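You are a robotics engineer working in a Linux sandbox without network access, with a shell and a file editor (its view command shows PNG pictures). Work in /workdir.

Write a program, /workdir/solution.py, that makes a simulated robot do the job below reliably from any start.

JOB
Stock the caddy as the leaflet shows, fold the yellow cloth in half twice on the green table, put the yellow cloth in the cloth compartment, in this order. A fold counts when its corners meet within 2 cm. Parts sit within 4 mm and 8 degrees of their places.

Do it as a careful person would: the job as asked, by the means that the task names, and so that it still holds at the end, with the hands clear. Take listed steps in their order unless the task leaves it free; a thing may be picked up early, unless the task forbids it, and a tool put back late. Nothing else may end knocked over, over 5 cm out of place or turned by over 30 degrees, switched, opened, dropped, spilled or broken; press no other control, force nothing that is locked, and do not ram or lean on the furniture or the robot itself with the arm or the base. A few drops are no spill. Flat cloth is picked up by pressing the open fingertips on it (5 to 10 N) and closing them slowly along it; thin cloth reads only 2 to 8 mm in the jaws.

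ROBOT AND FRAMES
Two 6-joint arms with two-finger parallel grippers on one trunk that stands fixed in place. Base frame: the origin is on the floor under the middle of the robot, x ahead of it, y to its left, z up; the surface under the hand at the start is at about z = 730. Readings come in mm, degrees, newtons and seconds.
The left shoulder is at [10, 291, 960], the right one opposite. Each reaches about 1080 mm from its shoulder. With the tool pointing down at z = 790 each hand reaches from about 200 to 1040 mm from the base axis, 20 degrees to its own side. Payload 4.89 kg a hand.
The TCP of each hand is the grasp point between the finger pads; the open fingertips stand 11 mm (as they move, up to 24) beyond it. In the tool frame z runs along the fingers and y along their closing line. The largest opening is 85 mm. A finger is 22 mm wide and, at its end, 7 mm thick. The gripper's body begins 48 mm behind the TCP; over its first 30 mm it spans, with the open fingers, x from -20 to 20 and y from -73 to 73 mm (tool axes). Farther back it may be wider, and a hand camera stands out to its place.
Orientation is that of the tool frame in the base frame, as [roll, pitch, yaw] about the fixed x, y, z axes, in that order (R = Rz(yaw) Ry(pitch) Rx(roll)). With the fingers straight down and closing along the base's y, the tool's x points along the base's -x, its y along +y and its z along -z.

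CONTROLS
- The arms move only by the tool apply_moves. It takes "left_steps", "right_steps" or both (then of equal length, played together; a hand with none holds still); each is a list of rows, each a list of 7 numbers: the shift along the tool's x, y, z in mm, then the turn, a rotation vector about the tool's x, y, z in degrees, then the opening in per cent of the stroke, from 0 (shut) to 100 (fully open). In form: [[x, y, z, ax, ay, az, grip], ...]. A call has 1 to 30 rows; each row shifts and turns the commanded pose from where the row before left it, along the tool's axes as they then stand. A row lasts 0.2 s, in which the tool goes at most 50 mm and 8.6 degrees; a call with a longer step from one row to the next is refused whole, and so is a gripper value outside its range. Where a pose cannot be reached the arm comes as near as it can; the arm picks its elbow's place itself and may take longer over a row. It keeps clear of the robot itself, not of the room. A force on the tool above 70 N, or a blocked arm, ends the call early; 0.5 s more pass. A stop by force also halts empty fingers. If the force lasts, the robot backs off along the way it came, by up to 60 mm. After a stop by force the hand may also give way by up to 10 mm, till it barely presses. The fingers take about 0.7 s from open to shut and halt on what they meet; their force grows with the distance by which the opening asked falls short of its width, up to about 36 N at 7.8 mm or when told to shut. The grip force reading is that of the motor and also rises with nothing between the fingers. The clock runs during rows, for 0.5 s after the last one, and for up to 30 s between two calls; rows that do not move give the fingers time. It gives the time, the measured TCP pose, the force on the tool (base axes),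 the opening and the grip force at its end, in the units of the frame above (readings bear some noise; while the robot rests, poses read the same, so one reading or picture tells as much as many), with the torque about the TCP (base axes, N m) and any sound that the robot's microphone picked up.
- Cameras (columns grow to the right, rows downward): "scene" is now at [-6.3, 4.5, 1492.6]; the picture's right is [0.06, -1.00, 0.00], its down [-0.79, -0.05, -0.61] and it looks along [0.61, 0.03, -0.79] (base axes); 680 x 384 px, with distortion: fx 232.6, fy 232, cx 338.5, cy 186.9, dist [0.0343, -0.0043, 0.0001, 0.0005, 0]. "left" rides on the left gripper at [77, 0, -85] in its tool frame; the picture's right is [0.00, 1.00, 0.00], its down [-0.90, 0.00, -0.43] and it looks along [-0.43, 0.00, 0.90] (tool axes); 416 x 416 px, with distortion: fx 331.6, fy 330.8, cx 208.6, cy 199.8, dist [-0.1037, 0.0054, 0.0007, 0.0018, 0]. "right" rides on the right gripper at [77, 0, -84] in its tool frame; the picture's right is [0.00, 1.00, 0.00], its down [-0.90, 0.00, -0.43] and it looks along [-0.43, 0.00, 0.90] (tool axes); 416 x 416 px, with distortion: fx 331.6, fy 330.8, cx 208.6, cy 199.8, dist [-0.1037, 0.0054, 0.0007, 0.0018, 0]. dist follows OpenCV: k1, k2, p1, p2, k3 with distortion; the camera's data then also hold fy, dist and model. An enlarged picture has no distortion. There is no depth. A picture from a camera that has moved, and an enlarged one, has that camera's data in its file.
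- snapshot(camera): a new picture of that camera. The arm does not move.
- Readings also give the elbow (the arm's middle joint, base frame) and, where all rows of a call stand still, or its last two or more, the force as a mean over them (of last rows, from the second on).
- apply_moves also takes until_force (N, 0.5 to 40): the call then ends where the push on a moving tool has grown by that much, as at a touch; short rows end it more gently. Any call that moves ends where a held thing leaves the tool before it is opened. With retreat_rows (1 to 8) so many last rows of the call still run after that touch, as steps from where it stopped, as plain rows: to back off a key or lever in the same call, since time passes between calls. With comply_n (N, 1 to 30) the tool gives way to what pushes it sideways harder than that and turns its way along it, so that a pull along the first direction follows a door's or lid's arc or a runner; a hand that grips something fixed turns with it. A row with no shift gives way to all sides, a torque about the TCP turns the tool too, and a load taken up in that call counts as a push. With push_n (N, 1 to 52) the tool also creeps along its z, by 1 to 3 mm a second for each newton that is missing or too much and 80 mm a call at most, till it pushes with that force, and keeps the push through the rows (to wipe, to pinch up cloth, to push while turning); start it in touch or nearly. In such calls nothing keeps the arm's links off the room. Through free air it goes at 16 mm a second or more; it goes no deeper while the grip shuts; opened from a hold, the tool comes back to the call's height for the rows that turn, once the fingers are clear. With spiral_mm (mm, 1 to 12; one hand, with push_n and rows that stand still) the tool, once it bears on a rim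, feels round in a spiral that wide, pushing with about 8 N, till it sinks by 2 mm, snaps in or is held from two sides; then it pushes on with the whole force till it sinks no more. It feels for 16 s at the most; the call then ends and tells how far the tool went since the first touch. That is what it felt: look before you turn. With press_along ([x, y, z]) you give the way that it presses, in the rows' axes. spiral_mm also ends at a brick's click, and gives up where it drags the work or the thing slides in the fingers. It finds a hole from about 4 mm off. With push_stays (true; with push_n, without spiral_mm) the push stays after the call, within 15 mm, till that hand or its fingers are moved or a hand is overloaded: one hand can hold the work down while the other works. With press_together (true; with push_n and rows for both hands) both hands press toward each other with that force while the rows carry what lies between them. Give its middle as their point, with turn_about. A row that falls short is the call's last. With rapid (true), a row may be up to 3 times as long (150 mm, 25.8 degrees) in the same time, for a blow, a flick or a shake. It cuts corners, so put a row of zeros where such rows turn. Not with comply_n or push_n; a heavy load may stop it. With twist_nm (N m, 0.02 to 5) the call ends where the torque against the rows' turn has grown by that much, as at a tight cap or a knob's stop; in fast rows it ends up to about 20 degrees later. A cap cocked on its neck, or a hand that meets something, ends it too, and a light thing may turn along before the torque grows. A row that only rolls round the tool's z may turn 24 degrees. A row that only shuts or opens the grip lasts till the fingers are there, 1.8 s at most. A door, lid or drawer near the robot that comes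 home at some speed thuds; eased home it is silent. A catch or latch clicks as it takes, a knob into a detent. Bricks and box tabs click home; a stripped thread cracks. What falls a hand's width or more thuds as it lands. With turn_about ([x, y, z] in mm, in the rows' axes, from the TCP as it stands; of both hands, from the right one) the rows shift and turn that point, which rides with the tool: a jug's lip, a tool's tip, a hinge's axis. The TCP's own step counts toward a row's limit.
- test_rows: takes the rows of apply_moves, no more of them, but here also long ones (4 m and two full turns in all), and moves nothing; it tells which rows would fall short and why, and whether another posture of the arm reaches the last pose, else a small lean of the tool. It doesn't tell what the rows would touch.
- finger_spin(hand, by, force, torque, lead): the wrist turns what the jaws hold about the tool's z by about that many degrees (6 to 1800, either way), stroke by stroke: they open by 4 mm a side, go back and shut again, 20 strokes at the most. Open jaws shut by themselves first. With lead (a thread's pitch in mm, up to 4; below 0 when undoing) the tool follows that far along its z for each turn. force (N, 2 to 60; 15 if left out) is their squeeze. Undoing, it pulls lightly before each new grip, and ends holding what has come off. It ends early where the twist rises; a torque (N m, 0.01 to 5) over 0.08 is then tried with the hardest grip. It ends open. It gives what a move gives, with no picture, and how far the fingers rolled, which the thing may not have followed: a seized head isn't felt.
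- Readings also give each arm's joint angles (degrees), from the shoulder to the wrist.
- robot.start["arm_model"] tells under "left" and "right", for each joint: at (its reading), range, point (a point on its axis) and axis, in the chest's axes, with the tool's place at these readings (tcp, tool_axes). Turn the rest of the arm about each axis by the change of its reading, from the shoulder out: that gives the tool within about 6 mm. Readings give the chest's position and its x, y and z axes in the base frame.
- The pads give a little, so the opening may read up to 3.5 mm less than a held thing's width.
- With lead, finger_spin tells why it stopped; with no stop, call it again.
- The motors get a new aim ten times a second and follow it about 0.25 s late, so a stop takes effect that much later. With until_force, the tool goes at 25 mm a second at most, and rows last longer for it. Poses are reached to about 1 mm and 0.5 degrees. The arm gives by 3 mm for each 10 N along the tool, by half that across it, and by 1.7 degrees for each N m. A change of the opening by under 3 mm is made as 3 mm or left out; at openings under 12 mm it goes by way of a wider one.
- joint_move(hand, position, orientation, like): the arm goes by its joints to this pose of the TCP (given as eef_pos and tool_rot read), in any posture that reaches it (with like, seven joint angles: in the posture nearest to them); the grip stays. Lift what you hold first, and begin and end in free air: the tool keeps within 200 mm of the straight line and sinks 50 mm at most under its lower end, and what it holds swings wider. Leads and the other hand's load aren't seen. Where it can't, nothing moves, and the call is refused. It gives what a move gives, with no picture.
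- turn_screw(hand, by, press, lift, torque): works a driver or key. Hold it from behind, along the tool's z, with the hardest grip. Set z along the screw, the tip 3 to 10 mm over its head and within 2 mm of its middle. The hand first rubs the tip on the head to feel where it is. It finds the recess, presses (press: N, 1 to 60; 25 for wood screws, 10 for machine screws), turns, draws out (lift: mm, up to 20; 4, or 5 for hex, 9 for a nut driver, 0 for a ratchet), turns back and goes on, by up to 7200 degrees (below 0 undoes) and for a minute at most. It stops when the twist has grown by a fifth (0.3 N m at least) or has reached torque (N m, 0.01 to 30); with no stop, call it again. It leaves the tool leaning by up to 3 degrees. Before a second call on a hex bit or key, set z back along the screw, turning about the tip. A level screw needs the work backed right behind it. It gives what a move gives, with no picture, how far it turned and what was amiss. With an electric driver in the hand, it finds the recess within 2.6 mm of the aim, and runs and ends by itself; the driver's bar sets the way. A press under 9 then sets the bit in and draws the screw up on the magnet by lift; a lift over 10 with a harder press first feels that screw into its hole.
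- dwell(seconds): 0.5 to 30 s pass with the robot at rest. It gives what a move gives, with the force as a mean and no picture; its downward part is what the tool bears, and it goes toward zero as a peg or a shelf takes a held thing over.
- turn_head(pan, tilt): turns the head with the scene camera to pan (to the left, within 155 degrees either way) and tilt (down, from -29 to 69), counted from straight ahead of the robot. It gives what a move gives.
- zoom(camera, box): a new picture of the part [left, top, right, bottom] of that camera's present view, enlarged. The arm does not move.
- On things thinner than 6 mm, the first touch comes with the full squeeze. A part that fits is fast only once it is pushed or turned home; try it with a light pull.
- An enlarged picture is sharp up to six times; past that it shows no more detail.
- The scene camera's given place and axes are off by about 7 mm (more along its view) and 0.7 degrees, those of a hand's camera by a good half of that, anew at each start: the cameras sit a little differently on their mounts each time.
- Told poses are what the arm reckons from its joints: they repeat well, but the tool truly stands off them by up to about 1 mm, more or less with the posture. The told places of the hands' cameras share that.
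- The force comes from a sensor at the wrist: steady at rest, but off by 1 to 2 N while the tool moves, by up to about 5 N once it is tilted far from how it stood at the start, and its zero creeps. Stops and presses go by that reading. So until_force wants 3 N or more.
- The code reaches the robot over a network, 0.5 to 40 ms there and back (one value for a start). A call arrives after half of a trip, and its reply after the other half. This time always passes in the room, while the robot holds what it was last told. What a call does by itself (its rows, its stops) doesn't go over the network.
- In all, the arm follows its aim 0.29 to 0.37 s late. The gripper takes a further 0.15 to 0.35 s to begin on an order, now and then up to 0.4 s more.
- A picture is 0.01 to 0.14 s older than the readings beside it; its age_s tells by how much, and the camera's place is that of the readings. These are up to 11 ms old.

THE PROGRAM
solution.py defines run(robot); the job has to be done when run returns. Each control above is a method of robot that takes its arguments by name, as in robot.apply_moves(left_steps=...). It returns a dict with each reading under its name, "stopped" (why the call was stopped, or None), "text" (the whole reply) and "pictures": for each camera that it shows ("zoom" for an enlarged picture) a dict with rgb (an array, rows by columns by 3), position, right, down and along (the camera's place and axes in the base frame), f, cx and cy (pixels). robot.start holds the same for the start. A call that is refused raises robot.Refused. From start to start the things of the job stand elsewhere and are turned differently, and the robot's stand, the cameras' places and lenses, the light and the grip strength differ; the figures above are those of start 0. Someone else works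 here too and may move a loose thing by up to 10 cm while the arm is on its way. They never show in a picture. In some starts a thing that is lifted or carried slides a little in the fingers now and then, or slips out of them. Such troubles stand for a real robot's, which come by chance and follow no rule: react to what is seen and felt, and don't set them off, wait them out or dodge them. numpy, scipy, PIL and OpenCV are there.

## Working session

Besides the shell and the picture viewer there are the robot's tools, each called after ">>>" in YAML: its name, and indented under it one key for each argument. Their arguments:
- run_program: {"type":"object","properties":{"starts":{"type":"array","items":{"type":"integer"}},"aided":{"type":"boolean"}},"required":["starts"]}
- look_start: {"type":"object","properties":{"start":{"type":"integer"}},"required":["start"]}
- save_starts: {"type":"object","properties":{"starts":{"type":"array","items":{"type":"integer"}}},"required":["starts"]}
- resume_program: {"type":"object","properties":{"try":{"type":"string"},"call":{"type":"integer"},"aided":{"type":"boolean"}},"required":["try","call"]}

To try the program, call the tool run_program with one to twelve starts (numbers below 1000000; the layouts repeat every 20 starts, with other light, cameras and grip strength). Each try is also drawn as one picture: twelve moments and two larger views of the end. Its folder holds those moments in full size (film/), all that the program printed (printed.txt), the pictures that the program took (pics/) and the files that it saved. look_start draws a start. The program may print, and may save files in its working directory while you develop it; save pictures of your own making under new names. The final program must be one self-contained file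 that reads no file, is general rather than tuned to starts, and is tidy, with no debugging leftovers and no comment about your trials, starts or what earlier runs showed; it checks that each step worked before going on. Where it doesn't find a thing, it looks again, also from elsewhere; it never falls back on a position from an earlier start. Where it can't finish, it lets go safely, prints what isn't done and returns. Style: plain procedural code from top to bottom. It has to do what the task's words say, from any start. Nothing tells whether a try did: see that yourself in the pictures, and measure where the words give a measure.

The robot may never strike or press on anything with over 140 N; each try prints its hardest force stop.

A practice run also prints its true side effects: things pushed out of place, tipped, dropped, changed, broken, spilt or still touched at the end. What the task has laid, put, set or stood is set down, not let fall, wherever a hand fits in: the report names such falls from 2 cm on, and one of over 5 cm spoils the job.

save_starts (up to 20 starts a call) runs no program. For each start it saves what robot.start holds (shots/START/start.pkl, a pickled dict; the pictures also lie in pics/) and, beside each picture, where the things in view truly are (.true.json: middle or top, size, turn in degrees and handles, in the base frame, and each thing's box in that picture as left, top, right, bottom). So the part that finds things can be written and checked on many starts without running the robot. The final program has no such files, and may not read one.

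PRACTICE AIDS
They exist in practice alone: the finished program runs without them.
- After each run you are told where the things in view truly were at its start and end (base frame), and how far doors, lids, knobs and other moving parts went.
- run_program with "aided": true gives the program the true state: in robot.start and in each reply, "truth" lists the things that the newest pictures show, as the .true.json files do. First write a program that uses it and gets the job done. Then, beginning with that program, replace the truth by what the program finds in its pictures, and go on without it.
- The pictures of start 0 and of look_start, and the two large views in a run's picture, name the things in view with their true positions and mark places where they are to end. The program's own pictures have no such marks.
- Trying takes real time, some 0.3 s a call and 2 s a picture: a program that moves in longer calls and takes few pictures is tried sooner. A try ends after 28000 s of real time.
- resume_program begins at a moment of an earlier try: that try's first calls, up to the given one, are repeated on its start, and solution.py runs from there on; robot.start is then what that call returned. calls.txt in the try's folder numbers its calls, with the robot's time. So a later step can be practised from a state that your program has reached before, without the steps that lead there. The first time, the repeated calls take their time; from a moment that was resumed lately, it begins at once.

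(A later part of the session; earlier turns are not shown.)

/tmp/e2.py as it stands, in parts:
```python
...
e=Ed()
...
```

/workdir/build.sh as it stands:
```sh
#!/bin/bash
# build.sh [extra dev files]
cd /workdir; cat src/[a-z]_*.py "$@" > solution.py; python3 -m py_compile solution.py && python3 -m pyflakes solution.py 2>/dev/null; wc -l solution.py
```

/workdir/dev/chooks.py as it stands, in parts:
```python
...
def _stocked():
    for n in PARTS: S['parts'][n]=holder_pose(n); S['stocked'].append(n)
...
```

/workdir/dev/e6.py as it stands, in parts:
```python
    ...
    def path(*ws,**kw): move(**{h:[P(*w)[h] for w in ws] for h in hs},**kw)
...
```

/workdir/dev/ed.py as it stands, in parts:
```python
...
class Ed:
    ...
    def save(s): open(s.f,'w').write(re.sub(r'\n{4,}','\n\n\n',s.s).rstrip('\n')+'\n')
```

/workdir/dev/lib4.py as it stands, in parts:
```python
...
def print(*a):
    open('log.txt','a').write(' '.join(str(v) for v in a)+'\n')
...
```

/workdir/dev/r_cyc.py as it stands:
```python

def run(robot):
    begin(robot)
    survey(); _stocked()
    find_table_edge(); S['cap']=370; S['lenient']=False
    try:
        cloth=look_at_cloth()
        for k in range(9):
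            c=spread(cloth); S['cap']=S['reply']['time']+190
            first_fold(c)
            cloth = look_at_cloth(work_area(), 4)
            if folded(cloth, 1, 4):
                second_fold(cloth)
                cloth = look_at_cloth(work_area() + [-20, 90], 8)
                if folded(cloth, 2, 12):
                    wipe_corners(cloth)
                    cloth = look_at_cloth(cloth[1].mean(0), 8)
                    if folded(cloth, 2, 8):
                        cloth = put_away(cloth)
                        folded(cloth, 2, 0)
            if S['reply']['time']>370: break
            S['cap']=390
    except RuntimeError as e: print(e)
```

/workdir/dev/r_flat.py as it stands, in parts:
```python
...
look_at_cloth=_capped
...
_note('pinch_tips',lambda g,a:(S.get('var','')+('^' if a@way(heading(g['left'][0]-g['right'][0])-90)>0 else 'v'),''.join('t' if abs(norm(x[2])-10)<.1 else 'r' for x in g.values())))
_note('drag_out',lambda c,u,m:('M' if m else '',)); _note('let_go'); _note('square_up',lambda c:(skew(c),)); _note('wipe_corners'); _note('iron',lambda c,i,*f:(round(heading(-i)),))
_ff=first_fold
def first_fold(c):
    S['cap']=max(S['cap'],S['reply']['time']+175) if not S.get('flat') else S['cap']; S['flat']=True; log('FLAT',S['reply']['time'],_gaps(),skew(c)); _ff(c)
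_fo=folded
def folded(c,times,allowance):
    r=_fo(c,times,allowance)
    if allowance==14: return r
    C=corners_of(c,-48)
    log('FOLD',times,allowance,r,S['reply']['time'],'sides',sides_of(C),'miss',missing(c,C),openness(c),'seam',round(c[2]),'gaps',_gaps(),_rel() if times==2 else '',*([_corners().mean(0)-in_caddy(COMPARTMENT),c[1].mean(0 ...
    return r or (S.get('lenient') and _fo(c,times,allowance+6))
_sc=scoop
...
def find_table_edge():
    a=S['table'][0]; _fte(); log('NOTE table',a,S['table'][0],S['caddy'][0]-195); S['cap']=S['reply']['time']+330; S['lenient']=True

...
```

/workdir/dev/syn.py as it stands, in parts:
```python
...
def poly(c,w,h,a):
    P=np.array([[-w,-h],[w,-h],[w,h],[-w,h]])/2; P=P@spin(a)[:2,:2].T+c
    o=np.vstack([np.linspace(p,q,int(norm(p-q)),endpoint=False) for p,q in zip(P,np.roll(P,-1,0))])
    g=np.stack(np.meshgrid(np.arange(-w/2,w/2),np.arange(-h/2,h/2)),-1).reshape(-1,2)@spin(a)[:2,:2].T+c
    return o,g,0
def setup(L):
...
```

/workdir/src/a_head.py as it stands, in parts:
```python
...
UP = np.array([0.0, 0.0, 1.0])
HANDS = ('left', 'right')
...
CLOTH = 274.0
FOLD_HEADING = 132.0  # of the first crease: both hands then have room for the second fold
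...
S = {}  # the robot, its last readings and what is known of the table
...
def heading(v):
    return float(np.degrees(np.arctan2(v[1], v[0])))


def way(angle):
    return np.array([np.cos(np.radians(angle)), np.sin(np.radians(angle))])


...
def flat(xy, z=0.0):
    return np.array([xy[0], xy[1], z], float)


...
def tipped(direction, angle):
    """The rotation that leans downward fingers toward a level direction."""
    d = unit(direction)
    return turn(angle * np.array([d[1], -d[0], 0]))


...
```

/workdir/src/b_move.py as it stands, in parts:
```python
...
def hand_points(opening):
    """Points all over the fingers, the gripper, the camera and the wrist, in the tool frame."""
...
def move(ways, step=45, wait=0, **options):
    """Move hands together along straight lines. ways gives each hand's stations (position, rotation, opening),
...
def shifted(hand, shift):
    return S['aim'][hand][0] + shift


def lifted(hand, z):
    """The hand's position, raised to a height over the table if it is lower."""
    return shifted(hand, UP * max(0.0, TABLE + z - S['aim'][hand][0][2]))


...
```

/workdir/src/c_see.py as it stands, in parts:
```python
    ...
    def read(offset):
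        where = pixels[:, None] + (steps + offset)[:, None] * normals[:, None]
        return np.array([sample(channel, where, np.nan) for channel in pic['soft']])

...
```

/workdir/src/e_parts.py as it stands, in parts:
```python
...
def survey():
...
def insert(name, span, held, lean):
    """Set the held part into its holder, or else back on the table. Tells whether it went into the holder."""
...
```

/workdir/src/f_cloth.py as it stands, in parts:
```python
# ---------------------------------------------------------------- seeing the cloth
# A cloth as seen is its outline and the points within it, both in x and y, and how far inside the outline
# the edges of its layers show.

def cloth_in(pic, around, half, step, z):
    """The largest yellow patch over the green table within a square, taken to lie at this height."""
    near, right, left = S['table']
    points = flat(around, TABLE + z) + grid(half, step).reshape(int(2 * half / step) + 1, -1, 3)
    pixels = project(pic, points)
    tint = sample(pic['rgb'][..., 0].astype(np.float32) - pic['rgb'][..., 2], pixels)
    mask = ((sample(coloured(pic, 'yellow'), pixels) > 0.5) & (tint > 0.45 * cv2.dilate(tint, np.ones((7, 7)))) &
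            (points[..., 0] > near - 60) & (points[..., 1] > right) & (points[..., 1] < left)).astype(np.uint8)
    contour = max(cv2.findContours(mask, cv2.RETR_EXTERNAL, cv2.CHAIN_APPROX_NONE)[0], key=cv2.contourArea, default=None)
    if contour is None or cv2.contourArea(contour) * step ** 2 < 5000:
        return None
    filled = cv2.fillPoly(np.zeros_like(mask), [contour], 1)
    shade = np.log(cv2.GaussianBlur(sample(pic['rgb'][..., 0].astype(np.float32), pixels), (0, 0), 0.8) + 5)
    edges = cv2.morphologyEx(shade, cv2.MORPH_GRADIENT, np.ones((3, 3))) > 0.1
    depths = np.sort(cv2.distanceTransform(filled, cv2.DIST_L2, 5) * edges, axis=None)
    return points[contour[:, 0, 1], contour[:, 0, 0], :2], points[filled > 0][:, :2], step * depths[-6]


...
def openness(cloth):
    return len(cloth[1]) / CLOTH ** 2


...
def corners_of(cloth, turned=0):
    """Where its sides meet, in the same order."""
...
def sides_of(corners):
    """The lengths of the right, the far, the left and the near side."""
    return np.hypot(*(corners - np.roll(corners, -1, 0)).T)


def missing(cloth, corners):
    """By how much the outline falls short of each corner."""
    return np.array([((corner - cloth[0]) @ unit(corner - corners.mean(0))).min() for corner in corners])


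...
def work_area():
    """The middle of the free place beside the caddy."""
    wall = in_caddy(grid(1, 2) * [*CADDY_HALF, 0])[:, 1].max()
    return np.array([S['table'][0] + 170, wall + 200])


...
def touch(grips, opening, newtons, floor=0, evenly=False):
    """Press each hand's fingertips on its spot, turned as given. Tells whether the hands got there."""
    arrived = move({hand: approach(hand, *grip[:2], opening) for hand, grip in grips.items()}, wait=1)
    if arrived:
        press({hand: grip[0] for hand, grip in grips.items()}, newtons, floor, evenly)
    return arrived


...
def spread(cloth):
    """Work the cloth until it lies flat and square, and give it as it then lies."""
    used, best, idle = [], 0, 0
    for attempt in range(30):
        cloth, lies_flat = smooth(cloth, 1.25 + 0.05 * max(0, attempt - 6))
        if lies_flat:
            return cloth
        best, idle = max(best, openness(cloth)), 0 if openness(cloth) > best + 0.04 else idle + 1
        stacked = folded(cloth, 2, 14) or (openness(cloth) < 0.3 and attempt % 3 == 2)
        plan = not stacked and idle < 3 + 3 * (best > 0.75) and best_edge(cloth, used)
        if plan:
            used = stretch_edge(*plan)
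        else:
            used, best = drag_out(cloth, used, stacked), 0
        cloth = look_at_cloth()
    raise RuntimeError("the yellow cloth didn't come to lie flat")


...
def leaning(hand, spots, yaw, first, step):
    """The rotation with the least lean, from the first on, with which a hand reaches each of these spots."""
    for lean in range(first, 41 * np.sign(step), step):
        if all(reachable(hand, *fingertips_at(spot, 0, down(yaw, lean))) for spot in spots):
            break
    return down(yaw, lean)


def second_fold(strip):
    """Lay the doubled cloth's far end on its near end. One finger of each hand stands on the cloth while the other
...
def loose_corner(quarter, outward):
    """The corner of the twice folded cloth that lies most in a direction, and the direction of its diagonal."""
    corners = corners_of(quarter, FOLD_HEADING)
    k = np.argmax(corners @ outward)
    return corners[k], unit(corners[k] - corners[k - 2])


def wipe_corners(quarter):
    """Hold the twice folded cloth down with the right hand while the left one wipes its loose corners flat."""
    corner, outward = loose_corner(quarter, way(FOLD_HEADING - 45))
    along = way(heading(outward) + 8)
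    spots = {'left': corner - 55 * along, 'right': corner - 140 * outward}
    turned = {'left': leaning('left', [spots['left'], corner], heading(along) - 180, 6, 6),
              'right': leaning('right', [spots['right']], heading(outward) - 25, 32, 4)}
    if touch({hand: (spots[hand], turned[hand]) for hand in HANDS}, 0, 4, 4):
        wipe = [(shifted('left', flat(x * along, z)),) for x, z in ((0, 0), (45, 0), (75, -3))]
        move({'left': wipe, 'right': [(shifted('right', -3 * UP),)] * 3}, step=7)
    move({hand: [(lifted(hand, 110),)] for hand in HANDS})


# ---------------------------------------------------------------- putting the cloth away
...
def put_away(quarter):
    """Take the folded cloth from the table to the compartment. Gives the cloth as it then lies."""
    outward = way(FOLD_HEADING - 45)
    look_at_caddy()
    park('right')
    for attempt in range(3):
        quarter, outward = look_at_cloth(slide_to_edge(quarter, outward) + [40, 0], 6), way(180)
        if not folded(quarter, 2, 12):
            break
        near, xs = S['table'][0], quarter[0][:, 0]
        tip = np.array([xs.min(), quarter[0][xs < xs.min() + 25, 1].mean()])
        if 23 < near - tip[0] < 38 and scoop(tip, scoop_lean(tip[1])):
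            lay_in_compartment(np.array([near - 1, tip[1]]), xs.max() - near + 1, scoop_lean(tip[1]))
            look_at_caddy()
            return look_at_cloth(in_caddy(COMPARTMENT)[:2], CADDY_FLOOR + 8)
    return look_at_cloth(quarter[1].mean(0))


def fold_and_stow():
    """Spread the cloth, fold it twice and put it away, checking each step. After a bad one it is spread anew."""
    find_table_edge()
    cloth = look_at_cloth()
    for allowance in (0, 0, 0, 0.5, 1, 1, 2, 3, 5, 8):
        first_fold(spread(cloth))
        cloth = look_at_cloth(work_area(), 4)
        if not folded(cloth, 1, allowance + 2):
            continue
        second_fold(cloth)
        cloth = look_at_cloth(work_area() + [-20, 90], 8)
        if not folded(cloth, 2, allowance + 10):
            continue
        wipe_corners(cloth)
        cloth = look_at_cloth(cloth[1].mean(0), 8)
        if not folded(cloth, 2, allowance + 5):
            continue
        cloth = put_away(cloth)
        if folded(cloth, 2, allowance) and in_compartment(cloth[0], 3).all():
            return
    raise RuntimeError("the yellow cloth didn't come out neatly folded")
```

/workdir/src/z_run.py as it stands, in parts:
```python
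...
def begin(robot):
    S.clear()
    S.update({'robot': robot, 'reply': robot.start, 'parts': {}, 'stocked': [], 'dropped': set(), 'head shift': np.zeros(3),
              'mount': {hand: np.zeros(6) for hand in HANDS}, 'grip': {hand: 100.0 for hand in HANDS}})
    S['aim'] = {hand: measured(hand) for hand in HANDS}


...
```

View /workdir/pics/m.png

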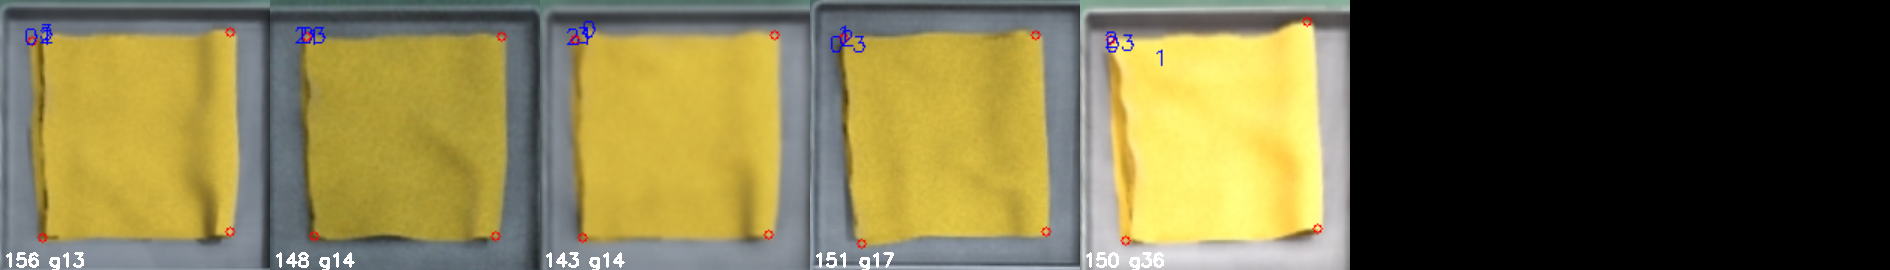

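```bash
cd /workdir && grep -n "cloth\[2\]\|c\[2\]" src/*.py dev/*.py | cut -c1-140; cat > /tmp/e5.py <<'E'
import sys; sys.path.insert(0,'dev'); from ed import Ed; e=Ed()
e.sub('wipe_corners','''def wipe_corners(quarter):
    """Hold the twice folded cloth down with the right hand while one left finger wipes its loose corners flat.
    Both hands stay open, for shut fingers catch in the cloth."""
    corner, outward = loose_corner(quarter, way(FOLD_HEADING - 45))
    along = way(heading(outward) + 8)
    spots = {'left': corner - 70 * along, 'right': corner - 145 * outward}
    turned = {'left': tipped(-along, 10) @ leaning('left', [spots['left'], corner], heading(along) - 90, 0, 6),
              'right': leaning('right', [spots['right']], heading(outward) - 25, 32, 4)}
    if touch({hand: (spots[hand], turned[hand]) for hand in HANDS}, 36, 4, 3):
        wipe = [(shifted('left', flat(x * along, z)),) for x, z in ((0, 0), (45, 0), (75, -2.5))]
        move({'left': wipe, 'right': [(shifted('right', -2 * UP),)] * 3}, step=5, until_force=18)
    move({hand: [(lifted(hand, 110),)] for hand in HANDS})
''')
e.rep('''# A cloth as seen is its outline and the points within it, both in x and y, and how far inside the outline
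# the edges of its layers show.''','''# A cloth as seen is its outline and the points within it, both in x and y, and for each of these points
# how far inside the outline it lies if the edge of a layer shows there.''')
e.rep('''    depths = np.sort(cv2.distanceTransform(filled, cv2.DIST_L2, 5) * edges, axis=None)
    return points[contour[:, 0, 1], contour[:, 0, 0], :2], points[filled > 0][:, :2], step * depths[-6]''',
'''    depths = step * cv2.distanceTransform(filled, cv2.DIST_L2, 5) * edges
    return points[contour[:, 0, 1], contour[:, 0, 0], :2], points[filled > 0][:, :2], depths[filled > 0]''')
e.sub('folded','''def folded(cloth, times, allowance, outward=(0, 0)):
    """Whether the cloth has the shape of one folded once or twice, with no layer standing out or turned back.
    Where the direction of its loose corners is given, wrinkles at the opposite corner don't count."""
    corners = corners_of(cloth, FOLD_HEADING - 180)
    excess = sides_of(corners) - np.array([3 - times, 1, 3 - times, 1]) * CLOTH / 2
    seam = np.sort(cloth[2] * ((cloth[1] - cloth[1].mean(0)) @ outward > -20))[-6]
    return (-10 - allowance < excess.min() and excess.max() < 6 + allowance and missing(cloth, corners).max() < 9 + allowance and
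            abs(openness(cloth) - 0.5 ** times) < 0.022 + allowance / 400 and seam < 11.5 + 2 * allowance)
''')
e.rep("if not folded(cloth, 2, allowance + 10):","if not folded(cloth, 2, allowance + 14):")
e.rep("if not folded(cloth, 2, allowance + 5):","if not folded(cloth, 2, allowance + 5, way(FOLD_HEADING - 45)):")
e.rep("if folded(cloth, 2, allowance) and in_comp","if folded(cloth, 2, allowance, way(S['caddy'][2] + 45)) and in_comp")
e.rep("if not folded(quarter, 2, 12):","if not folded(quarter, 2, 12, outward):")
e.rep("stacked = folded(cloth, 2, 14) or","stacked = folded(cloth, 2, 15) or")
e.save()
open('dev/r_cyc.py','w').write('''
def run(robot):
    begin(robot)
    survey(); _stocked()
    find_table_edge(); S['cap']=225; S['lenient']=False
    try:
        cloth=look_at_cloth()
        c=spread(cloth); S['cap']=900
        first_fold(c)
        cloth = look_at_cloth(work_area(), 4)
        if folded(cloth, 1, 4):
            second_fold(cloth)
            cloth = look_at_cloth(work_area() + [-20, 90], 8)
            for k in range(5):
                if not folded(cloth, 2, 25) or S['reply']['time']>305: break
                wipe_corners(cloth)
                cloth = look_at_cloth(cloth[1].mean(0), 8)
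            folded(cloth,2,25)
    except RuntimeError as e: print(e)
''')
s=open('dev/r_flat.py').read()
s=s.replace("def folded(c,times,allowance):\n    r=_fo(c,times,allowance)\n    if allowance==14","def folded(c,times,allowance,outward=(0,0)):\n    r=_fo(c,times,allowance,outward)\n    if allowance==15")
s=s.replace("round(c[2])","round(float(np.sort(c[2]*((c[1]-c[1].mean(0))@outward>-20))[-6]))").replace("_fo(c,times,allowance+6)","_fo(c,times,allowance+6,outward)")
s=s.replace("S['cap']=max(S['cap'],S['reply']['time']+175) if not S.get('flat') else S['cap']; ","")
open('dev/r_flat.py','w').write(s)
s=open('dev/syn.py').read()
s=s.replace("return o,g,0","return o,g,np.zeros(len(g))")
open('dev/syn.py','w').write(s)
E
python3 /tmp/e5.py && ./build.sh && python3 dev/syn.py; echo; cat dev/r_flat.py
```

```text
src/f_cloth.py:171:            abs(openness(cloth) - 0.5 ** times) < 0.022 + allowance / 400 and cloth[2] < 11.5 + 2 * allowance)
dev/common.py:6:    log('T',tag.ljust(8),'t',S['reply']['time'],'tip',(f-[0,0,730]).round().astype(int),'w',width(h),'F',force(h),'M',np.arr
dev/r_flat.py:21:    log('FOLD',times,allowance,r,S['reply']['time'],'sides',sides_of(C),'miss',missing(c,C),openness(c),'seam',round(c[2]),
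dev/t18.py:15:            print(w[1],w[3][:6].ljust(6),'span %3d z %3d |'%(np.linalg.norm(a[:2]),m[2]-730),*['(%4d %4d %3d)'%((c-m)[:2]@f,(c
dev/tr.py:14:            print(w[1],w[3][:6].ljust(6),'span %3d z %3d |'%(np.linalg.norm(a[:2]),m[2]-730),*['(%4d %4d %3d)'%((c-m)[:2]@f,(c-
dev/x.py:7:    log('T',tag.ljust(8),'t',S['reply']['time'],'tip',(f-[0,0,730]).round().astype(int),'w',width(h),'F',force(h),'M',np.array(S[
dev/x.py:21:    c=corners_of(strip); angle=heading(c[2]-c[1]); spot=(c[1]+c[2])/2+off*way(angle+90)
dev/x.py:67:    c=corners_of(strip); angle=heading(c[2]-c[1]); spot=(c[1]+c[2])/2+off*way(angle+90)
dev/y.py:31:    c=corners_of(q,-48); inward=unit(unit(c[0]-c[3])+unit(c[2]-c[3])); spot=tip_of(q,-inward)+depth*inward; R=down(heading(inwar
1847 solution.py

 0: dir [1. 0.] f1 C4 | dy -71 lean 0 lay C1 | 
 1: dir [1. 0.] f1 C4 | dy -61 lean 0 lay C1 | 
 2: dir [ 1. -0.] f1 C4 | dy -121 lean 0 lay C1 | 
 5: dir [1. 0.] edge far809 | look far820 | look far812 | f1 C4 | dy -1 lean 0 lay C1 | 
 8: dir [1. 0.] f1 C4 | dy -61 lean 0 lay C1 | 
 9: dir [1. 0.] look far810 | f1 C4 | dy 8 lean 18 lay C-11 | 
 10: dir [ 1. -0.] f1 C4 | dy 8 lean 12 lay C-10 | lookc far811 | 
 11: dir [ 1. -0.] f1 C4 | dy -161 lean 12 lay C-10 | 
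 13: dir [1. 0.] look far813 | look far815 | f1 far819 | dy 8 lean 6 lay C-10 | 
 15: dir [ 1. -0.] f1 C4 | f2 roll166 | dy -161 lean 24 lay C-11 | 
 16: dir [1. 0.] edge far806 | look far819 | look far821 | f1 C4 | dy -111 lean 0 lay C1 | 
 18: dir [1. 0.] look far807 | look far806 | f1 C7 | dy 8 lean 6 lay C-10 | lookc far806 | 
_lac=look_at_cloth
def _capped(*a):
    if S['reply']['time']>S['cap']: raise RuntimeError('dev cap')
    return _lac(*a)
look_at_cloth=_capped
def _note(n,show=lambda *a:()):
    g=globals()[n]
    def w(*a,**k):
        log('NOTE',n,*show(*a)); return g(*a,**k)
    globals()[n]=w
_note('pinch_tips',lambda g,a:(S.get('var','')+('^' if a@way(heading(g['left'][0]-g['right'][0])-90)>0 else 'v'),''.join('t' if abs(norm(x[2])-10)<.1 else 'r' for x in g.values())))
_note('drag_out',lambda c,u,m:('M' if m else '',)); _note('let_go'); _note('square_up',lambda c:(skew(c),)); _note('wipe_corners'); _note('iron',lambda c,i,*f:(round(heading(-i)),))
_ff=first_fold
def first_fold(c):
    S['flat']=True; log('FLAT',S['reply']['time'],_gaps(),skew(c)); _ff(c)
_fo=folded
def folded(c,times,allowance,outward=(0,0)):
    r=_fo(c,times,allowance,outward)
    if allowance==15: return r
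    C=corners_of(c,-48)
    log('FOLD',times,allowance,r,S['reply']['time'],'sides',sides_of(C),'miss',missing(c,C),openness(c),'seam',round(float(np.sort(c[2]*((c[1]-c[1].mean(0))@outward>-20))[-6])),'gaps',_gaps(),_rel() if times==2 else '',*([_corners().mean(0)-in_caddy(COMPARTMENT),c[1].mean(0)-in_caddy(COMPARTMENT)[:2]] if in_compartment(c[1].mean(0)) else []))
    return r or (S.get('lenient') and _fo(c,times,allowance+6,outward))
_sc=scoop
def scoop(tip,lean):
    r=_sc(tip,lean); log('STOW scoop',r,tip,S['table'][0],lean,width('left'),_gaps()); return r
_fte=find_table_edge
def find_table_edge():
    a=S['table'][0]; _fte(); log('NOTE table',a,S['table'][0],S['caddy'][0]-195); S['cap']=S['reply']['time']+330; S['lenient']=True

_call2=call
def call(control,**kw):
    r=_call2(control,**kw)
    if S.get('flat') and control=='apply_moves' and _corners() is not None: log('   C',(_corners()-[0,0,730]).round().astype(int).tolist())
    return r
```

```bash
cd /workdir && cat > /tmp/hh.py <<'E'
import sys; sys.argv=sys.argv[:1]; sys.path.insert(0,'/workdir/dev'); import syn; from syn import *
from scipy.spatial import cKDTree
for L in (0,8,13,15,9):
    setup(L); W=work_area(); cr=W-[62 if L in(13,17,18) else 22,0]; q=poly(cr+68*way(42)+68*way(132),137,137,132)
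    t0=G['touch']
    def t(*a,**k):
        r=t0(*a,**k); P=[S['aim'][h][0]+hand_points(36)@S['aim'][h][1].T for h in HANDS]; c,o=loose_corner(q,way(87))
        lo=[p[np.argmin(p[:,2])] for p in P]
        print(L,'gap',cKDTree(P[0]).query(P[1])[0].min().round(),'lowest from corner',[((p[:2]-c)@o).round() for p in lo],[(p[2]-730).round(1) for p in lo]); return r
    G['touch']=t; wipe_corners(q); G['touch']=t0
E
python3 /tmp/hh.py && ./build.sh dev/hooks.py dev/chooks.py dev/r_flat.py dev/r_cyc.py
```

```text
0 gap 27.0 lowest from corner [np.float64(-42.0), np.float64(-137.0)] [np.float64(1.6), np.float64(1.9)]
8 gap 27.0 lowest from corner [np.float64(-42.0), np.float64(-137.0)] [np.float64(1.6), np.float64(1.9)]
13 gap 27.0 lowest from corner [np.float64(-42.0), np.float64(-137.0)] [np.float64(1.6), np.float64(1.9)]
15 gap 27.0 lowest from corner [np.float64(-42.0), np.float64(-137.0)] [np.float64(1.6), np.float64(1.9)]
9 gap 27.0 lowest from corner [np.float64(-42.0), np.float64(-137.0)] [np.float64(1.6), np.float64(1.9)]
1977 solution.py
```

>>> run_program:
  starts: [161,162,164,165,166,169,171,172,174,175,176,178]
  aided: true

```text
start 161: the program ran to its end; ended at 266 s after 107 calls; force stops 0; side effects: none; picture: runs/074_start161/film.png
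truly, at the start (base frame, mm): contact spray can middle [537.0, -349.0, 778.0], turned 21.0 degrees; screen cleaner middle [703.0, -366.0, 775.0], turned -22.0 degrees; dusting brush middle [649.0, -239.0, 768.0], turned 165.0 degrees; solder dispenser middle [774.0, -432.0, 761.0], turned 26.0 degrees; heat paste middle [706.0, -239.0, 749.0], turned 78.0 degrees; orange tape roll middle [632.0, -403.0, 739.0], turned -75.0 degrees; fuse pack middle [786.0, -234.0, 745.0], turned -59.0 degrees; yellow cloth middle [697.0, 168.0, 752.0], its own corners [[603.0, 175.0, 740.0], [665.0, 158.0, 730.0], [784.0, 118.0, 731.0], [667.0, 207.0, 732.0]], 20% lying open; green table top [798.0, 77.0, 730.0], turned -90.0 degrees; cloth compartment top [719.0, -90.0, 736.0], turned -90.0 degrees; grey caddy middle [653.0, -90.0, 744.0], turned -90.0 degrees; folded blue t-shirt middle [688.0, -702.0, 759.0], turned -89.0 degrees
truly, at the end (base frame, mm): contact spray can middle [537.0, -349.0, 778.0], turned 21.0 degrees; screen cleaner middle [703.0, -366.0, 775.0], turned -22.0 degrees; dusting brush middle [649.0, -239.0, 768.0], turned 165.0 degrees; solder dispenser middle [774.0, -432.0, 761.0], turned 26.0 degrees; heat paste middle [706.0, -239.0, 749.0], turned 78.0 degrees; orange tape roll middle [632.0, -403.0, 739.0], turned -75.0 degrees; fuse pack middle [786.0, -234.0, 745.0], turned -59.0 degrees; yellow cloth middle [580.0, 161.0, 741.0], its own corners [[612.0, 231.0, 756.0], [607.0, 161.0, 756.0], [524.0, 283.0, 732.0], [593.0, 238.0, 731.0]], 30% lying open; green table top [798.0, 77.0, 730.0], turned -90.0 degrees; cloth compartment top [719.0, -90.0, 736.0], turned -90.0 degrees; grey caddy middle [653.0, -90.0, 744.0], turned -90.0 degrees

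start 162: the program ran to its end; ended at 237 s after 101 calls; force stops 0; side effects: none; picture: runs/074_start162/film.png
truly, at the start (base frame, mm): contact spray can middle [638.0, -415.0, 778.0], turned 61.0 degrees; screen cleaner middle [759.0, -301.0, 775.0], turned -152.0 degrees; dusting brush middle [483.0, -220.0, 768.0], turned 94.0 degrees; solder dispenser middle [503.0, -321.0, 761.0], turned 51.0 degrees; heat paste middle [651.0, -254.0, 749.0], turned -109.0 degrees; orange tape roll middle [572.0, -276.0, 739.0], turned -106.0 degrees; fuse pack middle [518.0, -370.0, 745.0], turned 99.0 degrees; yellow cloth middle [614.0, 165.0, 753.0], its own corners [[528.0, 190.0, 737.0], [576.0, 127.0, 731.0], [685.0, 92.0, 731.0], [590.0, 226.0, 731.0]], 20% lying open; green table top [748.0, 77.0, 730.0], turned -90.0 degrees; cloth compartment top [669.0, -90.0, 736.0], turned -90.0 degrees; grey caddy middle [603.0, -90.0, 744.0], turned -90.0 degrees; folded blue t-shirt middle [638.0, -702.0, 759.0], turned -89.0 degrees; folded blue t-shirt middle [634.0, -712.0, 739.0], turned -91.0 degrees; leaflet middle [940.0, -4.0, 863.0], turned -83.0 degrees
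truly, at the end (base frame, mm): contact spray can middle [638.0, -415.0, 778.0], turned 61.0 degrees; screen cleaner middle [759.0, -301.0, 775.0], turned -152.0 degrees; dusting brush middle [483.0, -220.0, 768.0], turned 94.0 degrees; solder dispenser middle [503.0, -321.0, 761.0], turned 51.0 degrees; heat paste middle [651.0, -254.0, 749.0], turned -109.0 degrees; orange tape roll middle [572.0, -276.0, 739.0], turned -106.0 degrees; fuse pack middle [518.0, -370.0, 745.0], turned 99.0 degrees; yellow cloth middle [624.0, 175.0, 732.0], its own corners [[790.0, 70.0, 733.0], [721.0, 335.0, 741.0], [456.0, 272.0, 738.0], [526.0, 15.0, 731.0]], 96% lying open; green table top [748.0, 77.0, 730.0], turned -90.0 degrees; cloth compartment top [669.0, -90.0, 736.0], turned -90.0 degrees; grey caddy middle [603.0, -90.0, 744.0], turned -90.0 degrees; leaflet middle [940.0, -4.0, 863.0], turned -83.0 degrees
dev cap

start 164: the program ran to its end; ended at 313 s after 129 calls; force stops 0; side effects: none; picture: runs/074_start164/film.png
truly, at the start (base frame, mm): contact spray can middle [622.0, -284.0, 778.0], turned 38.0 degrees; screen cleaner middle [518.0, -470.0, 775.0], turned 66.0 degrees; dusting brush middle [764.0, -387.0, 768.0], turned 63.0 degrees; solder dispenser middle [619.0, -477.0, 761.0], turned -106.0 degrees; heat paste middle [634.0, -412.0, 749.0], turned -118.0 degrees; orange tape roll middle [701.0, -469.0, 739.0], turned 102.0 degrees; fuse pack middle [860.0, -151.0, 745.0], turned -73.0 degrees; yellow cloth middle [724.0, 212.0, 750.0], its own corners [[631.0, 226.0, 732.0], [696.0, 205.0, 731.0], [835.0, 177.0, 731.0], [705.0, 236.0, 737.0]], 22% lying open; green table top [798.0, 28.0, 730.0], turned -90.0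 degrees; cloth compartment top [719.0, -140.0, 736.0], turned -90.0 degrees; grey caddy middle [653.0, -140.0, 744.0], turned -90.0 degrees
truly, at the end (base frame, mm): contact spray can middle [622.0, -284.0, 778.0], turned 38.0 degrees; screen cleaner middle [518.0, -470.0, 775.0], turned 66.0 degrees; dusting brush middle [764.0, -387.0, 768.0], turned 63.0 degrees; solder dispenser middle [619.0, -477.0, 761.0], turned -106.0 degrees; heat paste middle [634.0, -412.0, 749.0], turned -118.0 degrees; orange tape roll middle [701.0, -469.0, 739.0], turned 102.0 degrees; fuse pack middle [860.0, -151.0, 745.0], turned -73.0 degrees; yellow cloth middle [594.0, 253.0, 734.0], its own corners [[608.0, 334.0, 736.0], [593.0, 341.0, 733.0], [590.0, 343.0, 731.0], [598.0, 351.0, 742.0]], 25% lying open; green table top [798.0, 28.0, 730.0], turned -90.0 degrees; cloth compartment top [719.0, -140.0, 736.0], turned -90.0 degrees; grey caddy middle [653.0, -140.0, 744.0], turned -90.0 degrees

start 165: the program ran to its end; ended at 278 s after 117 calls; force stops 0; side effects: none; picture: runs/074_start165/film.png
truly, at the start (base frame, mm): contact spray can middle [603.0, -238.0, 778.0], turned -55.0 degrees; screen cleaner middle [935.0, -224.0, 775.0], turned 111.0 degrees; dusting brush middle [939.0, -348.0, 768.0], turned -150.0 degrees; solder dispenser middle [886.0, -276.0, 761.0], turned -124.0 degrees; heat paste middle [729.0, -316.0, 749.0], turned -25.0 degrees; orange tape roll middle [640.0, -322.0, 739.0], turned 114.0 degrees; fuse pack middle [712.0, -202.0, 745.0], turned -67.0 degrees; yellow cloth middle [738.0, 242.0, 749.0], its own corners [[654.0, 287.0, 731.0], [688.0, 223.0, 730.0], [808.0, 166.0, 731.0], [713.0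, 296.0, 733.0]], 22% lying open; green table top [848.0, 127.0, 730.0], turned -90.0 degrees; cloth compartment top [769.0, -40.0, 736.0], turned -90.0 degrees; grey caddy middle [703.0, -40.0, 744.0], turned -90.0 degrees
truly, at the end (base frame, mm): contact spray can middle [603.0, -238.0, 778.0], turned -55.0 degrees; screen cleaner middle [935.0, -224.0, 775.0], turned 111.0 degrees; dusting brush middle [939.0, -348.0, 768.0], turned -150.0 degrees; solder dispenser middle [886.0, -276.0, 761.0], turned -124.0 degrees; heat paste middle [729.0, -316.0, 749.0], turned -25.0 degrees; orange tape roll middle [640.0, -322.0, 739.0], turned 114.0 degrees; fuse pack middle [712.0, -202.0, 745.0], turned -67.0 degrees; yellow cloth middle [639.0, 353.0, 734.0], its own corners [[650.0, 451.0, 731.0], [639.0, 456.0, 740.0], [649.0, 443.0, 733.0], [630.0, 428.0, 731.0]], 28% lying open; green table top [848.0, 127.0, 730.0], turned -90.0 degrees; cloth compartment top [769.0, -40.0, 736.0], turned -90.0 degrees; grey caddy middle [703.0, -40.0, 744.0], turned -90.0 degrees

start 166: the program ran to its end; ended at 305 s after 133 calls; force stops 0; side effects: none; picture: runs/074_start166/film.png
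truly, at the start (base frame, mm): contact spray can middle [603.0, -442.0, 778.0], turned -20.0 degrees; screen cleaner middle [524.0, -222.0, 775.0], turned -118.0 degrees; dusting brush middle [591.0, -220.0, 768.0], turned -63.0 degrees; solder dispenser middle [532.0, -313.0, 761.0], turned -17.0 degrees; heat paste middle [618.0, -329.0, 749.0], turned -134.0 degrees; orange tape roll middle [777.0, -283.0, 739.0], turned 138.0 degrees; fuse pack middle [461.0, -322.0, 745.0], turned -6.0 degrees; yellow cloth middle [654.0, 283.0, 749.0], its own corners [[555.0, 275.0, 735.0], [608.0, 260.0, 731.0], [727.0, 216.0, 731.0], [654.0, 322.0, 750.0]], 27% lying open; green table top [748.0, 78.0, 730.0], turned -90.0 degrees; cloth compartment top [669.0, -90.0, 736.0], turned -90.0 degrees; grey caddy middle [603.0, -90.0, 744.0], turned -90.0 degrees
truly, at the end (base frame, mm): contact spray can middle [603.0, -442.0, 778.0], turned -20.0 degrees; screen cleaner middle [524.0, -222.0, 775.0], turned -118.0 degrees; dusting brush middle [591.0, -220.0, 768.0], turned -63.0 degrees; solder dispenser middle [532.0, -313.0, 761.0], turned -17.0 degrees; heat paste middle [618.0, -329.0, 749.0], turned -134.0 degrees; orange tape roll middle [777.0, -283.0, 739.0], turned 138.0 degrees; fuse pack middle [461.0, -322.0, 745.0], turned -6.0 degrees; yellow cloth middle [522.0, 315.0, 735.0], its own corners [[518.0, 422.0, 734.0], [550.0, 400.0, 738.0], [548.0, 395.0, 731.0], [548.0, 391.0, 732.0]], 25% lying open; green table top [748.0, 78.0, 730.0], turned -90.0 degrees; cloth compartment top [669.0, -90.0, 736.0], turned -90.0 degrees; grey caddy middle [603.0, -90.0, 744.0], turned -90.0 degrees

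start 169: the program ran to its end; ended at 228 s after 99 calls; force stops 0; side effects: none; picture: runs/074_start169/film.png
truly, at the start (base frame, mm): contact spray can middle [797.0, -332.0, 778.0], turned -121.0 degrees; screen cleaner middle [781.0, -270.0, 775.0], turned -118.0 degrees; dusting brush middle [603.0, -290.0, 768.0], turned 37.0 degrees; solder dispenser middle [1018.0, -346.0, 761.0], turned 37.0 degrees; heat paste middle [694.0, -457.0, 749.0], turned 79.0 degrees; orange tape roll middle [696.0, -308.0, 739.0], turned -6.0 degrees; fuse pack middle [890.0, -423.0, 745.0], turned -59.0 degrees; yellow cloth middle [863.0, 164.0, 748.0], its own corners [[783.0, 220.0, 731.0], [806.0, 180.0, 731.0], [900.0, 71.0, 731.0], [879.0, 215.0, 740.0]], 25% lying open; green table top [898.0, 28.0, 730.0], turned -90.0 degrees; cloth compartment top [819.0, -140.0, 736.0], turned -90.0 degrees; grey caddy middle [753.0, -140.0, 744.0], turned -90.0 degrees
truly, at the end (base frame, mm): contact spray can middle [797.0, -332.0, 778.0], turned -121.0 degrees; screen cleaner middle [781.0, -270.0, 775.0], turned -118.0 degrees; dusting brush middle [603.0, -290.0, 768.0], turned 37.0 degrees; solder dispenser middle [1018.0, -346.0, 761.0], turned 37.0 degrees; heat paste middle [694.0, -457.0, 749.0], turned 79.0 degrees; orange tape roll middle [696.0, -308.0, 739.0], turned -6.0 degrees; fuse pack middle [890.0, -423.0, 745.0], turned -59.0 degrees; yellow cloth middle [730.0, 170.0, 732.0], its own corners [[592.0, 303.0, 731.0], [601.0, 27.0, 733.0], [868.0, 38.0, 744.0], [856.0, 297.0, 739.0]], 97% lying open; green table top [898.0, 28.0, 730.0], turned -90.0 degrees; cloth compartment top [819.0, -140.0, 736.0], turned -90.0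 degrees; leaflet middle [1074.0, -53.0, 863.0], turned -83.0 degrees; grey caddy middle [753.0, -140.0, 744.0], turned -90.0 degrees
dev cap

start 171: the program ran to its end; ended at 251 s after 100 calls; force stops 3, the hardest at 70 N; side effects: none; picture: runs/074_start171/film.png
truly, at the start (base frame, mm): contact spray can middle [720.0, -187.0, 778.0], turned 178.0 degrees; screen cleaner middle [635.0, -388.0, 775.0], turned -154.0 degrees; dusting brush middle [791.0, -225.0, 768.0], turned 110.0 degrees; solder dispenser middle [547.0, -234.0, 761.0], turned 74.0 degrees; heat paste middle [492.0, -269.0, 749.0], turned -49.0 degrees; orange tape roll middle [490.0, -379.0, 739.0], turned 105.0 degrees; fuse pack middle [658.0, -212.0, 745.0], turned -158.0 degrees; yellow cloth middle [625.0, 322.0, 746.0], its own corners [[528.0, 359.0, 733.0], [579.0, 323.0, 731.0], [692.0, 241.0, 731.0], [642.0, 381.0, 734.0]], 24% lying open; green table top [698.0, 127.0, 730.0], turned -90.0 degrees; cloth compartment top [619.0, -40.0, 736.0], turned -90.0 degrees; leaflet middle [843.0, 78.0, 863.0], turned -91.0 degrees; grey caddy middle [553.0, -40.0, 744.0], turned -90.0 degrees; folded blue t-shirt middle [588.0, -652.0, 759.0], turned -89.0 degrees; folded blue t-shirt middle [584.0, -662.0, 739.0], turned -91.0 degrees
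truly, at the end (base frame, mm): contact spray can middle [720.0, -187.0, 778.0], turned 178.0 degrees; screen cleaner middle [635.0, -388.0, 775.0], turned -154.0 degrees; dusting brush middle [791.0, -225.0, 768.0], turned 110.0 degrees; solder dispenser middle [547.0, -234.0, 761.0], turned 74.0 degrees; heat paste middle [492.0, -269.0, 749.0], turned -49.0 degrees; orange tape roll middle [490.0, -379.0, 739.0], turned 105.0 degrees; fuse pack middle [658.0, -212.0, 745.0], turned -158.0 degrees; yellow cloth middle [516.0, 287.0, 732.0], its own corners [[661.0, 416.0, 734.0], [391.0, 429.0, 732.0], [373.0, 156.0, 731.0], [645.0, 143.0, 739.0]], 97% lying open; green table top [698.0, 127.0, 730.0], turned -90.0 degrees; cloth compartment top [619.0, -40.0, 736.0], turned -90.0 degrees; grey caddy middle [553.0, -40.0, 744.0], turned -90.0 degrees; leaflet middle [843.0, 78.0, 863.0], turned -91.0 degrees
dev cap

start 172: the program ran to its end; ended at 294 s after 122 calls; force stops 0; side effects: none; picture: runs/074_start172/film.png
truly, at the start (base frame, mm): contact spray can middle [753.0, -329.0, 778.0], turned -71.0 degrees; screen cleaner middle [829.0, -299.0, 775.0], turned -107.0 degrees; dusting brush middle [605.0, -415.0, 768.0], turned 2.0 degrees; solder dispenser middle [648.0, -373.0, 761.0], turned -12.0 degrees; heat paste middle [603.0, -357.0, 749.0], turned -176.0 degrees; orange tape roll middle [693.0, -441.0, 739.0], turned 177.0 degrees; fuse pack middle [524.0, -304.0, 745.0], turned 152.0 degrees; yellow cloth middle [686.0, 162.0, 749.0], its own corners [[591.0, 151.0, 736.0], [641.0, 138.0, 731.0], [781.0, 122.0, 731.0], [643.0, 231.0, 731.0]], 24% lying open; green table top [798.0, 28.0, 730.0], turned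 -90.0 degrees; cloth compartment top [719.0, -140.0, 736.0], turned -90.0 degrees; grey caddy middle [653.0, -140.0, 744.0], turned -90.0 degrees; folded blue t-shirt middle [688.0, -752.0, 759.0], turned -89.0 degrees; folded blue t-shirt middle [684.0, -762.0, 739.0], turned -91.0 degrees
truly, at the end (base frame, mm): contact spray can middle [753.0, -329.0, 778.0], turned -71.0 degrees; screen cleaner middle [829.0, -299.0, 775.0], turned -107.0 degrees; dusting brush middle [605.0, -415.0, 768.0], turned 2.0 degrees; solder dispenser middle [648.0, -373.0, 761.0], turned -12.0 degrees; heat paste middle [603.0, -357.0, 749.0], turned -176.0 degrees; orange tape roll middle [693.0, -441.0, 739.0], turned 177.0 degrees; fuse pack middle [524.0, -304.0, 745.0], turned 152.0 degrees; yellow cloth middle [591.0, 252.0, 733.0], its own corners [[592.0, 340.0, 731.0], [601.0, 352.0, 731.0], [591.0, 341.0, 733.0], [594.0, 337.0, 732.0]], 26% lying open; green table top [798.0, 28.0, 730.0], turned -90.0 degrees; cloth compartment top [719.0, -140.0, 736.0], turned -90.0 degrees; grey caddy middle [653.0, -140.0, 744.0], turned -90.0 degrees; leaflet middle [1005.0, -60.0, 863.0], turned -97.0 degrees

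start 174: the program ran to its end; ended at 246 s after 97 calls; force stops 0; side effects: none; picture: runs/074_start174/film.png
truly, at the start (base frame, mm): contact spray can middle [820.0, -458.0, 778.0], turned -87.0 degrees; screen cleaner middle [657.0, -422.0, 775.0], turned 7.0 degrees; dusting brush middle [855.0, -322.0, 768.0], turned 8.0 degrees; solder dispenser middle [691.0, -499.0, 761.0], turned -20.0 degrees; heat paste middle [681.0, -319.0, 749.0], turned 16.0 degrees; orange tape roll middle [768.0, -355.0, 739.0], turned 68.0 degrees; fuse pack middle [579.0, -373.0, 745.0], turned 124.0 degrees; yellow cloth middle [734.0, 133.0, 745.0], its own corners [[631.0, 187.0, 744.0], [672.0, 129.0, 731.0], [806.0, 59.0, 731.0], [846.0, 216.0, 731.0]], 34% lying open; green table top [798.0, -23.0, 730.0], turned -90.0 degrees; cloth compartment top [719.0, -190.0, 736.0], turned -90.0 degrees; grey caddy middle [653.0, -190.0, 744.0], turned -90.0 degrees; folded blue t-shirt middle [688.0, -802.0, 759.0], turned -89.0 degrees
truly, at the end (base frame, mm): contact spray can middle [820.0, -458.0, 778.0], turned -87.0 degrees; screen cleaner middle [657.0, -422.0, 775.0], turned 7.0 degrees; dusting brush middle [855.0, -322.0, 768.0], turned 8.0 degrees; solder dispenser middle [691.0, -499.0, 761.0], turned -20.0 degrees; heat paste middle [681.0, -319.0, 749.0], turned 16.0 degrees; orange tape roll middle [768.0, -355.0, 739.0], turned 68.0 degrees; fuse pack middle [579.0, -373.0, 745.0], turned 124.0 degrees; yellow cloth middle [630.0, 114.0, 732.0], its own corners [[771.0, 253.0, 731.0], [765.0, -16.0, 743.0], [499.0, -25.0, 739.0], [496.0, 245.0, 739.0]], 96% lying open; green table top [798.0, -23.0, 730.0], turned -90.0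 degrees; cloth compartment top [719.0, -190.0, 736.0], turned -90.0 degrees; grey caddy middle [653.0, -190.0, 744.0], turned -90.0 degrees; leaflet middle [991.0, -298.0, 863.0], turned -91.0 degrees
dev cap

start 175: the program ran to its end; ended at 231 s after 101 calls; force stops 4, the hardest at 70 N; side effects: none; picture: runs/074_start175/film.png
truly, at the start (base frame, mm): contact spray can middle [673.0, -204.0, 778.0], turned 60.0 degrees; screen cleaner middle [604.0, -189.0, 775.0], turned 145.0 degrees; dusting brush middle [405.0, -188.0, 768.0], turned -56.0 degrees; solder dispenser middle [427.0, -277.0, 761.0], turned 20.0 degrees; heat paste middle [698.0, -124.0, 749.0], turned -34.0 degrees; orange tape roll middle [532.0, -180.0, 739.0], turned 154.0 degrees; fuse pack middle [540.0, -272.0, 745.0], turned 11.0 degrees; yellow cloth middle [588.0, 366.0, 746.0], its own corners [[477.0, 368.0, 733.0], [540.0, 346.0, 731.0], [679.0, 301.0, 733.0], [593.0, 468.0, 734.0]], 27% lying open; green table top [698.0, 177.0, 730.0], turned -90.0 degrees; cloth compartment top [619.0, 10.0, 736.0], turned -90.0 degrees; grey caddy middle [553.0, 10.0, 744.0], turned -90.0 degrees; folded blue t-shirt middle [588.0, -602.0, 759.0], turned -89.0 degrees
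truly, at the end (base frame, mm): contact spray can middle [673.0, -204.0, 778.0], turned 60.0 degrees; screen cleaner middle [604.0, -189.0, 775.0], turned 145.0 degrees; dusting brush middle [405.0, -188.0, 768.0], turned -56.0 degrees; solder dispenser middle [427.0, -277.0, 761.0], turned 20.0 degrees; heat paste middle [698.0, -124.0, 749.0], turned -34.0 degrees; orange tape roll middle [532.0, -180.0, 739.0], turned 154.0 degrees; fuse pack middle [540.0, -272.0, 745.0], turned 11.0 degrees; yellow cloth middle [524.0, 281.0, 732.0], its own corners [[659.0, 140.0, 738.0], [387.0, 152.0, 739.0], [391.0, 422.0, 731.0], [659.0, 416.0, 742.0]], 97% lying open; green table top [698.0, 177.0, 730.0], turned -90.0 degrees; cloth compartment top [619.0, 10.0, 736.0], turned -90.0 degrees; grey caddy middle [553.0, 10.0, 744.0], turned -90.0 degrees; leaflet middle [898.0, 39.0, 863.0], turned -93.0 degrees
dev cap

start 176: the program ran to its end; ended at 318 s after 132 calls; force stops 0; side effects: none; picture: runs/074_start176/film.png
truly, at the start (base frame, mm): contact spray can middle [569.0, -203.0, 778.0], turned -150.0 degrees; screen cleaner middle [559.0, -261.0, 775.0], turned -2.0 degrees; dusting brush middle [873.0, -203.0, 768.0], turned 80.0 degrees; solder dispenser middle [504.0, -191.0, 761.0], turned 170.0 degrees; heat paste middle [803.0, -336.0, 749.0], turned -118.0 degrees; orange tape roll middle [643.0, -309.0, 739.0], turned 94.0 degrees; fuse pack middle [788.0, -257.0, 745.0], turned 124.0 degrees; yellow cloth middle [742.0, 244.0, 747.0], its own corners [[661.0, 299.0, 731.0], [682.0, 232.0, 731.0], [812.0, 161.0, 731.0], [759.0, 279.0, 742.0]], 24% lying open; green table top [798.0, 128.0, 730.0], turned -90.0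 degrees; cloth compartment top [719.0, -40.0, 736.0], turned -90.0 degrees; grey caddy middle [653.0, -40.0, 744.0], turned -90.0 degrees; folded blue t-shirt middle [688.0, -652.0, 759.0], turned -89.0 degrees; folded blue t-shirt middle [684.0, -662.0, 739.0], turned -91.0 degrees
truly, at the end (base frame, mm): contact spray can middle [569.0, -203.0, 778.0], turned -150.0 degrees; screen cleaner middle [559.0, -261.0, 775.0], turned -2.0 degrees; dusting brush middle [873.0, -203.0, 768.0], turned 80.0 degrees; solder dispenser middle [504.0, -191.0, 761.0], turned 170.0 degrees; heat paste middle [803.0, -336.0, 749.0], turned -118.0 degrees; orange tape roll middle [643.0, -309.0, 739.0], turned 94.0 degrees; fuse pack middle [788.0, -257.0, 745.0], turned 124.0 degrees; yellow cloth middle [596.0, 345.0, 733.0], its own corners [[595.0, 442.0, 735.0], [598.0, 438.0, 731.0], [606.0, 434.0, 744.0], [604.0, 436.0, 735.0]], 26% lying open; green table top [798.0, 128.0, 730.0], turned -90.0 degrees; cloth compartment top [719.0, -40.0, 736.0], turned -90.0 degrees; grey caddy middle [653.0, -40.0, 744.0], turned -90.0 degrees

start 178: the program ran to its end; ended at 230 s after 95 calls; force stops 0; side effects: none; picture: runs/074_start178/film.png
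truly, at the start (base frame, mm): contact spray can middle [883.0, -371.0, 778.0], turned 141.0 degrees; screen cleaner middle [734.0, -395.0, 775.0], turned -149.0 degrees; dusting brush middle [727.0, -298.0, 768.0], turned 24.0 degrees; solder dispenser middle [629.0, -224.0, 761.0], turned -72.0 degrees; heat paste middle [761.0, -181.0, 749.0], turned 87.0 degrees; orange tape roll middle [865.0, -239.0, 739.0], turned -158.0 degrees; fuse pack middle [591.0, -286.0, 745.0], turned 172.0 degrees; yellow cloth middle [878.0, 298.0, 747.0], its own corners [[764.0, 292.0, 732.0], [825.0, 266.0, 731.0], [974.0, 271.0, 731.0], [870.0, 325.0, 765.0]], 28% lying open; green table top [898.0, 127.0, 730.0], turned -90.0 degrees; cloth compartment top [819.0, -40.0, 736.0], turned -90.0 degrees; folded blue t-shirt middle [788.0, -652.0, 759.0], turned -89.0 degrees; folded blue t-shirt middle [784.0, -662.0, 739.0], turned -91.0 degrees
truly, at the end (base frame, mm): contact spray can middle [883.0, -371.0, 778.0], turned 141.0 degrees; screen cleaner middle [734.0, -395.0, 775.0], turned -149.0 degrees; dusting brush middle [727.0, -298.0, 768.0], turned 24.0 degrees; solder dispenser middle [629.0, -224.0, 761.0], turned -72.0 degrees; heat paste middle [761.0, -181.0, 749.0], turned 87.0 degrees; orange tape roll middle [865.0, -239.0, 739.0], turned -158.0 degrees; fuse pack middle [591.0, -286.0, 745.0], turned 172.0 degrees; yellow cloth middle [719.0, 265.0, 733.0], its own corners [[598.0, 285.0, 734.0], [598.0, 151.0, 740.0], [862.0, 152.0, 731.0], [840.0, 348.0, 733.0]], 74% lying open; green table top [898.0, 127.0, 730.0], turned -90.0 degrees; cloth compartment top [819.0, -40.0, 736.0], turned -90.0 degrees; grey caddy middle [753.0, -40.0, 744.0], turned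 -90.0 degrees; leaflet middle [1131.0, -109.0, 863.0], turned -91.0 degrees
dev cap
```

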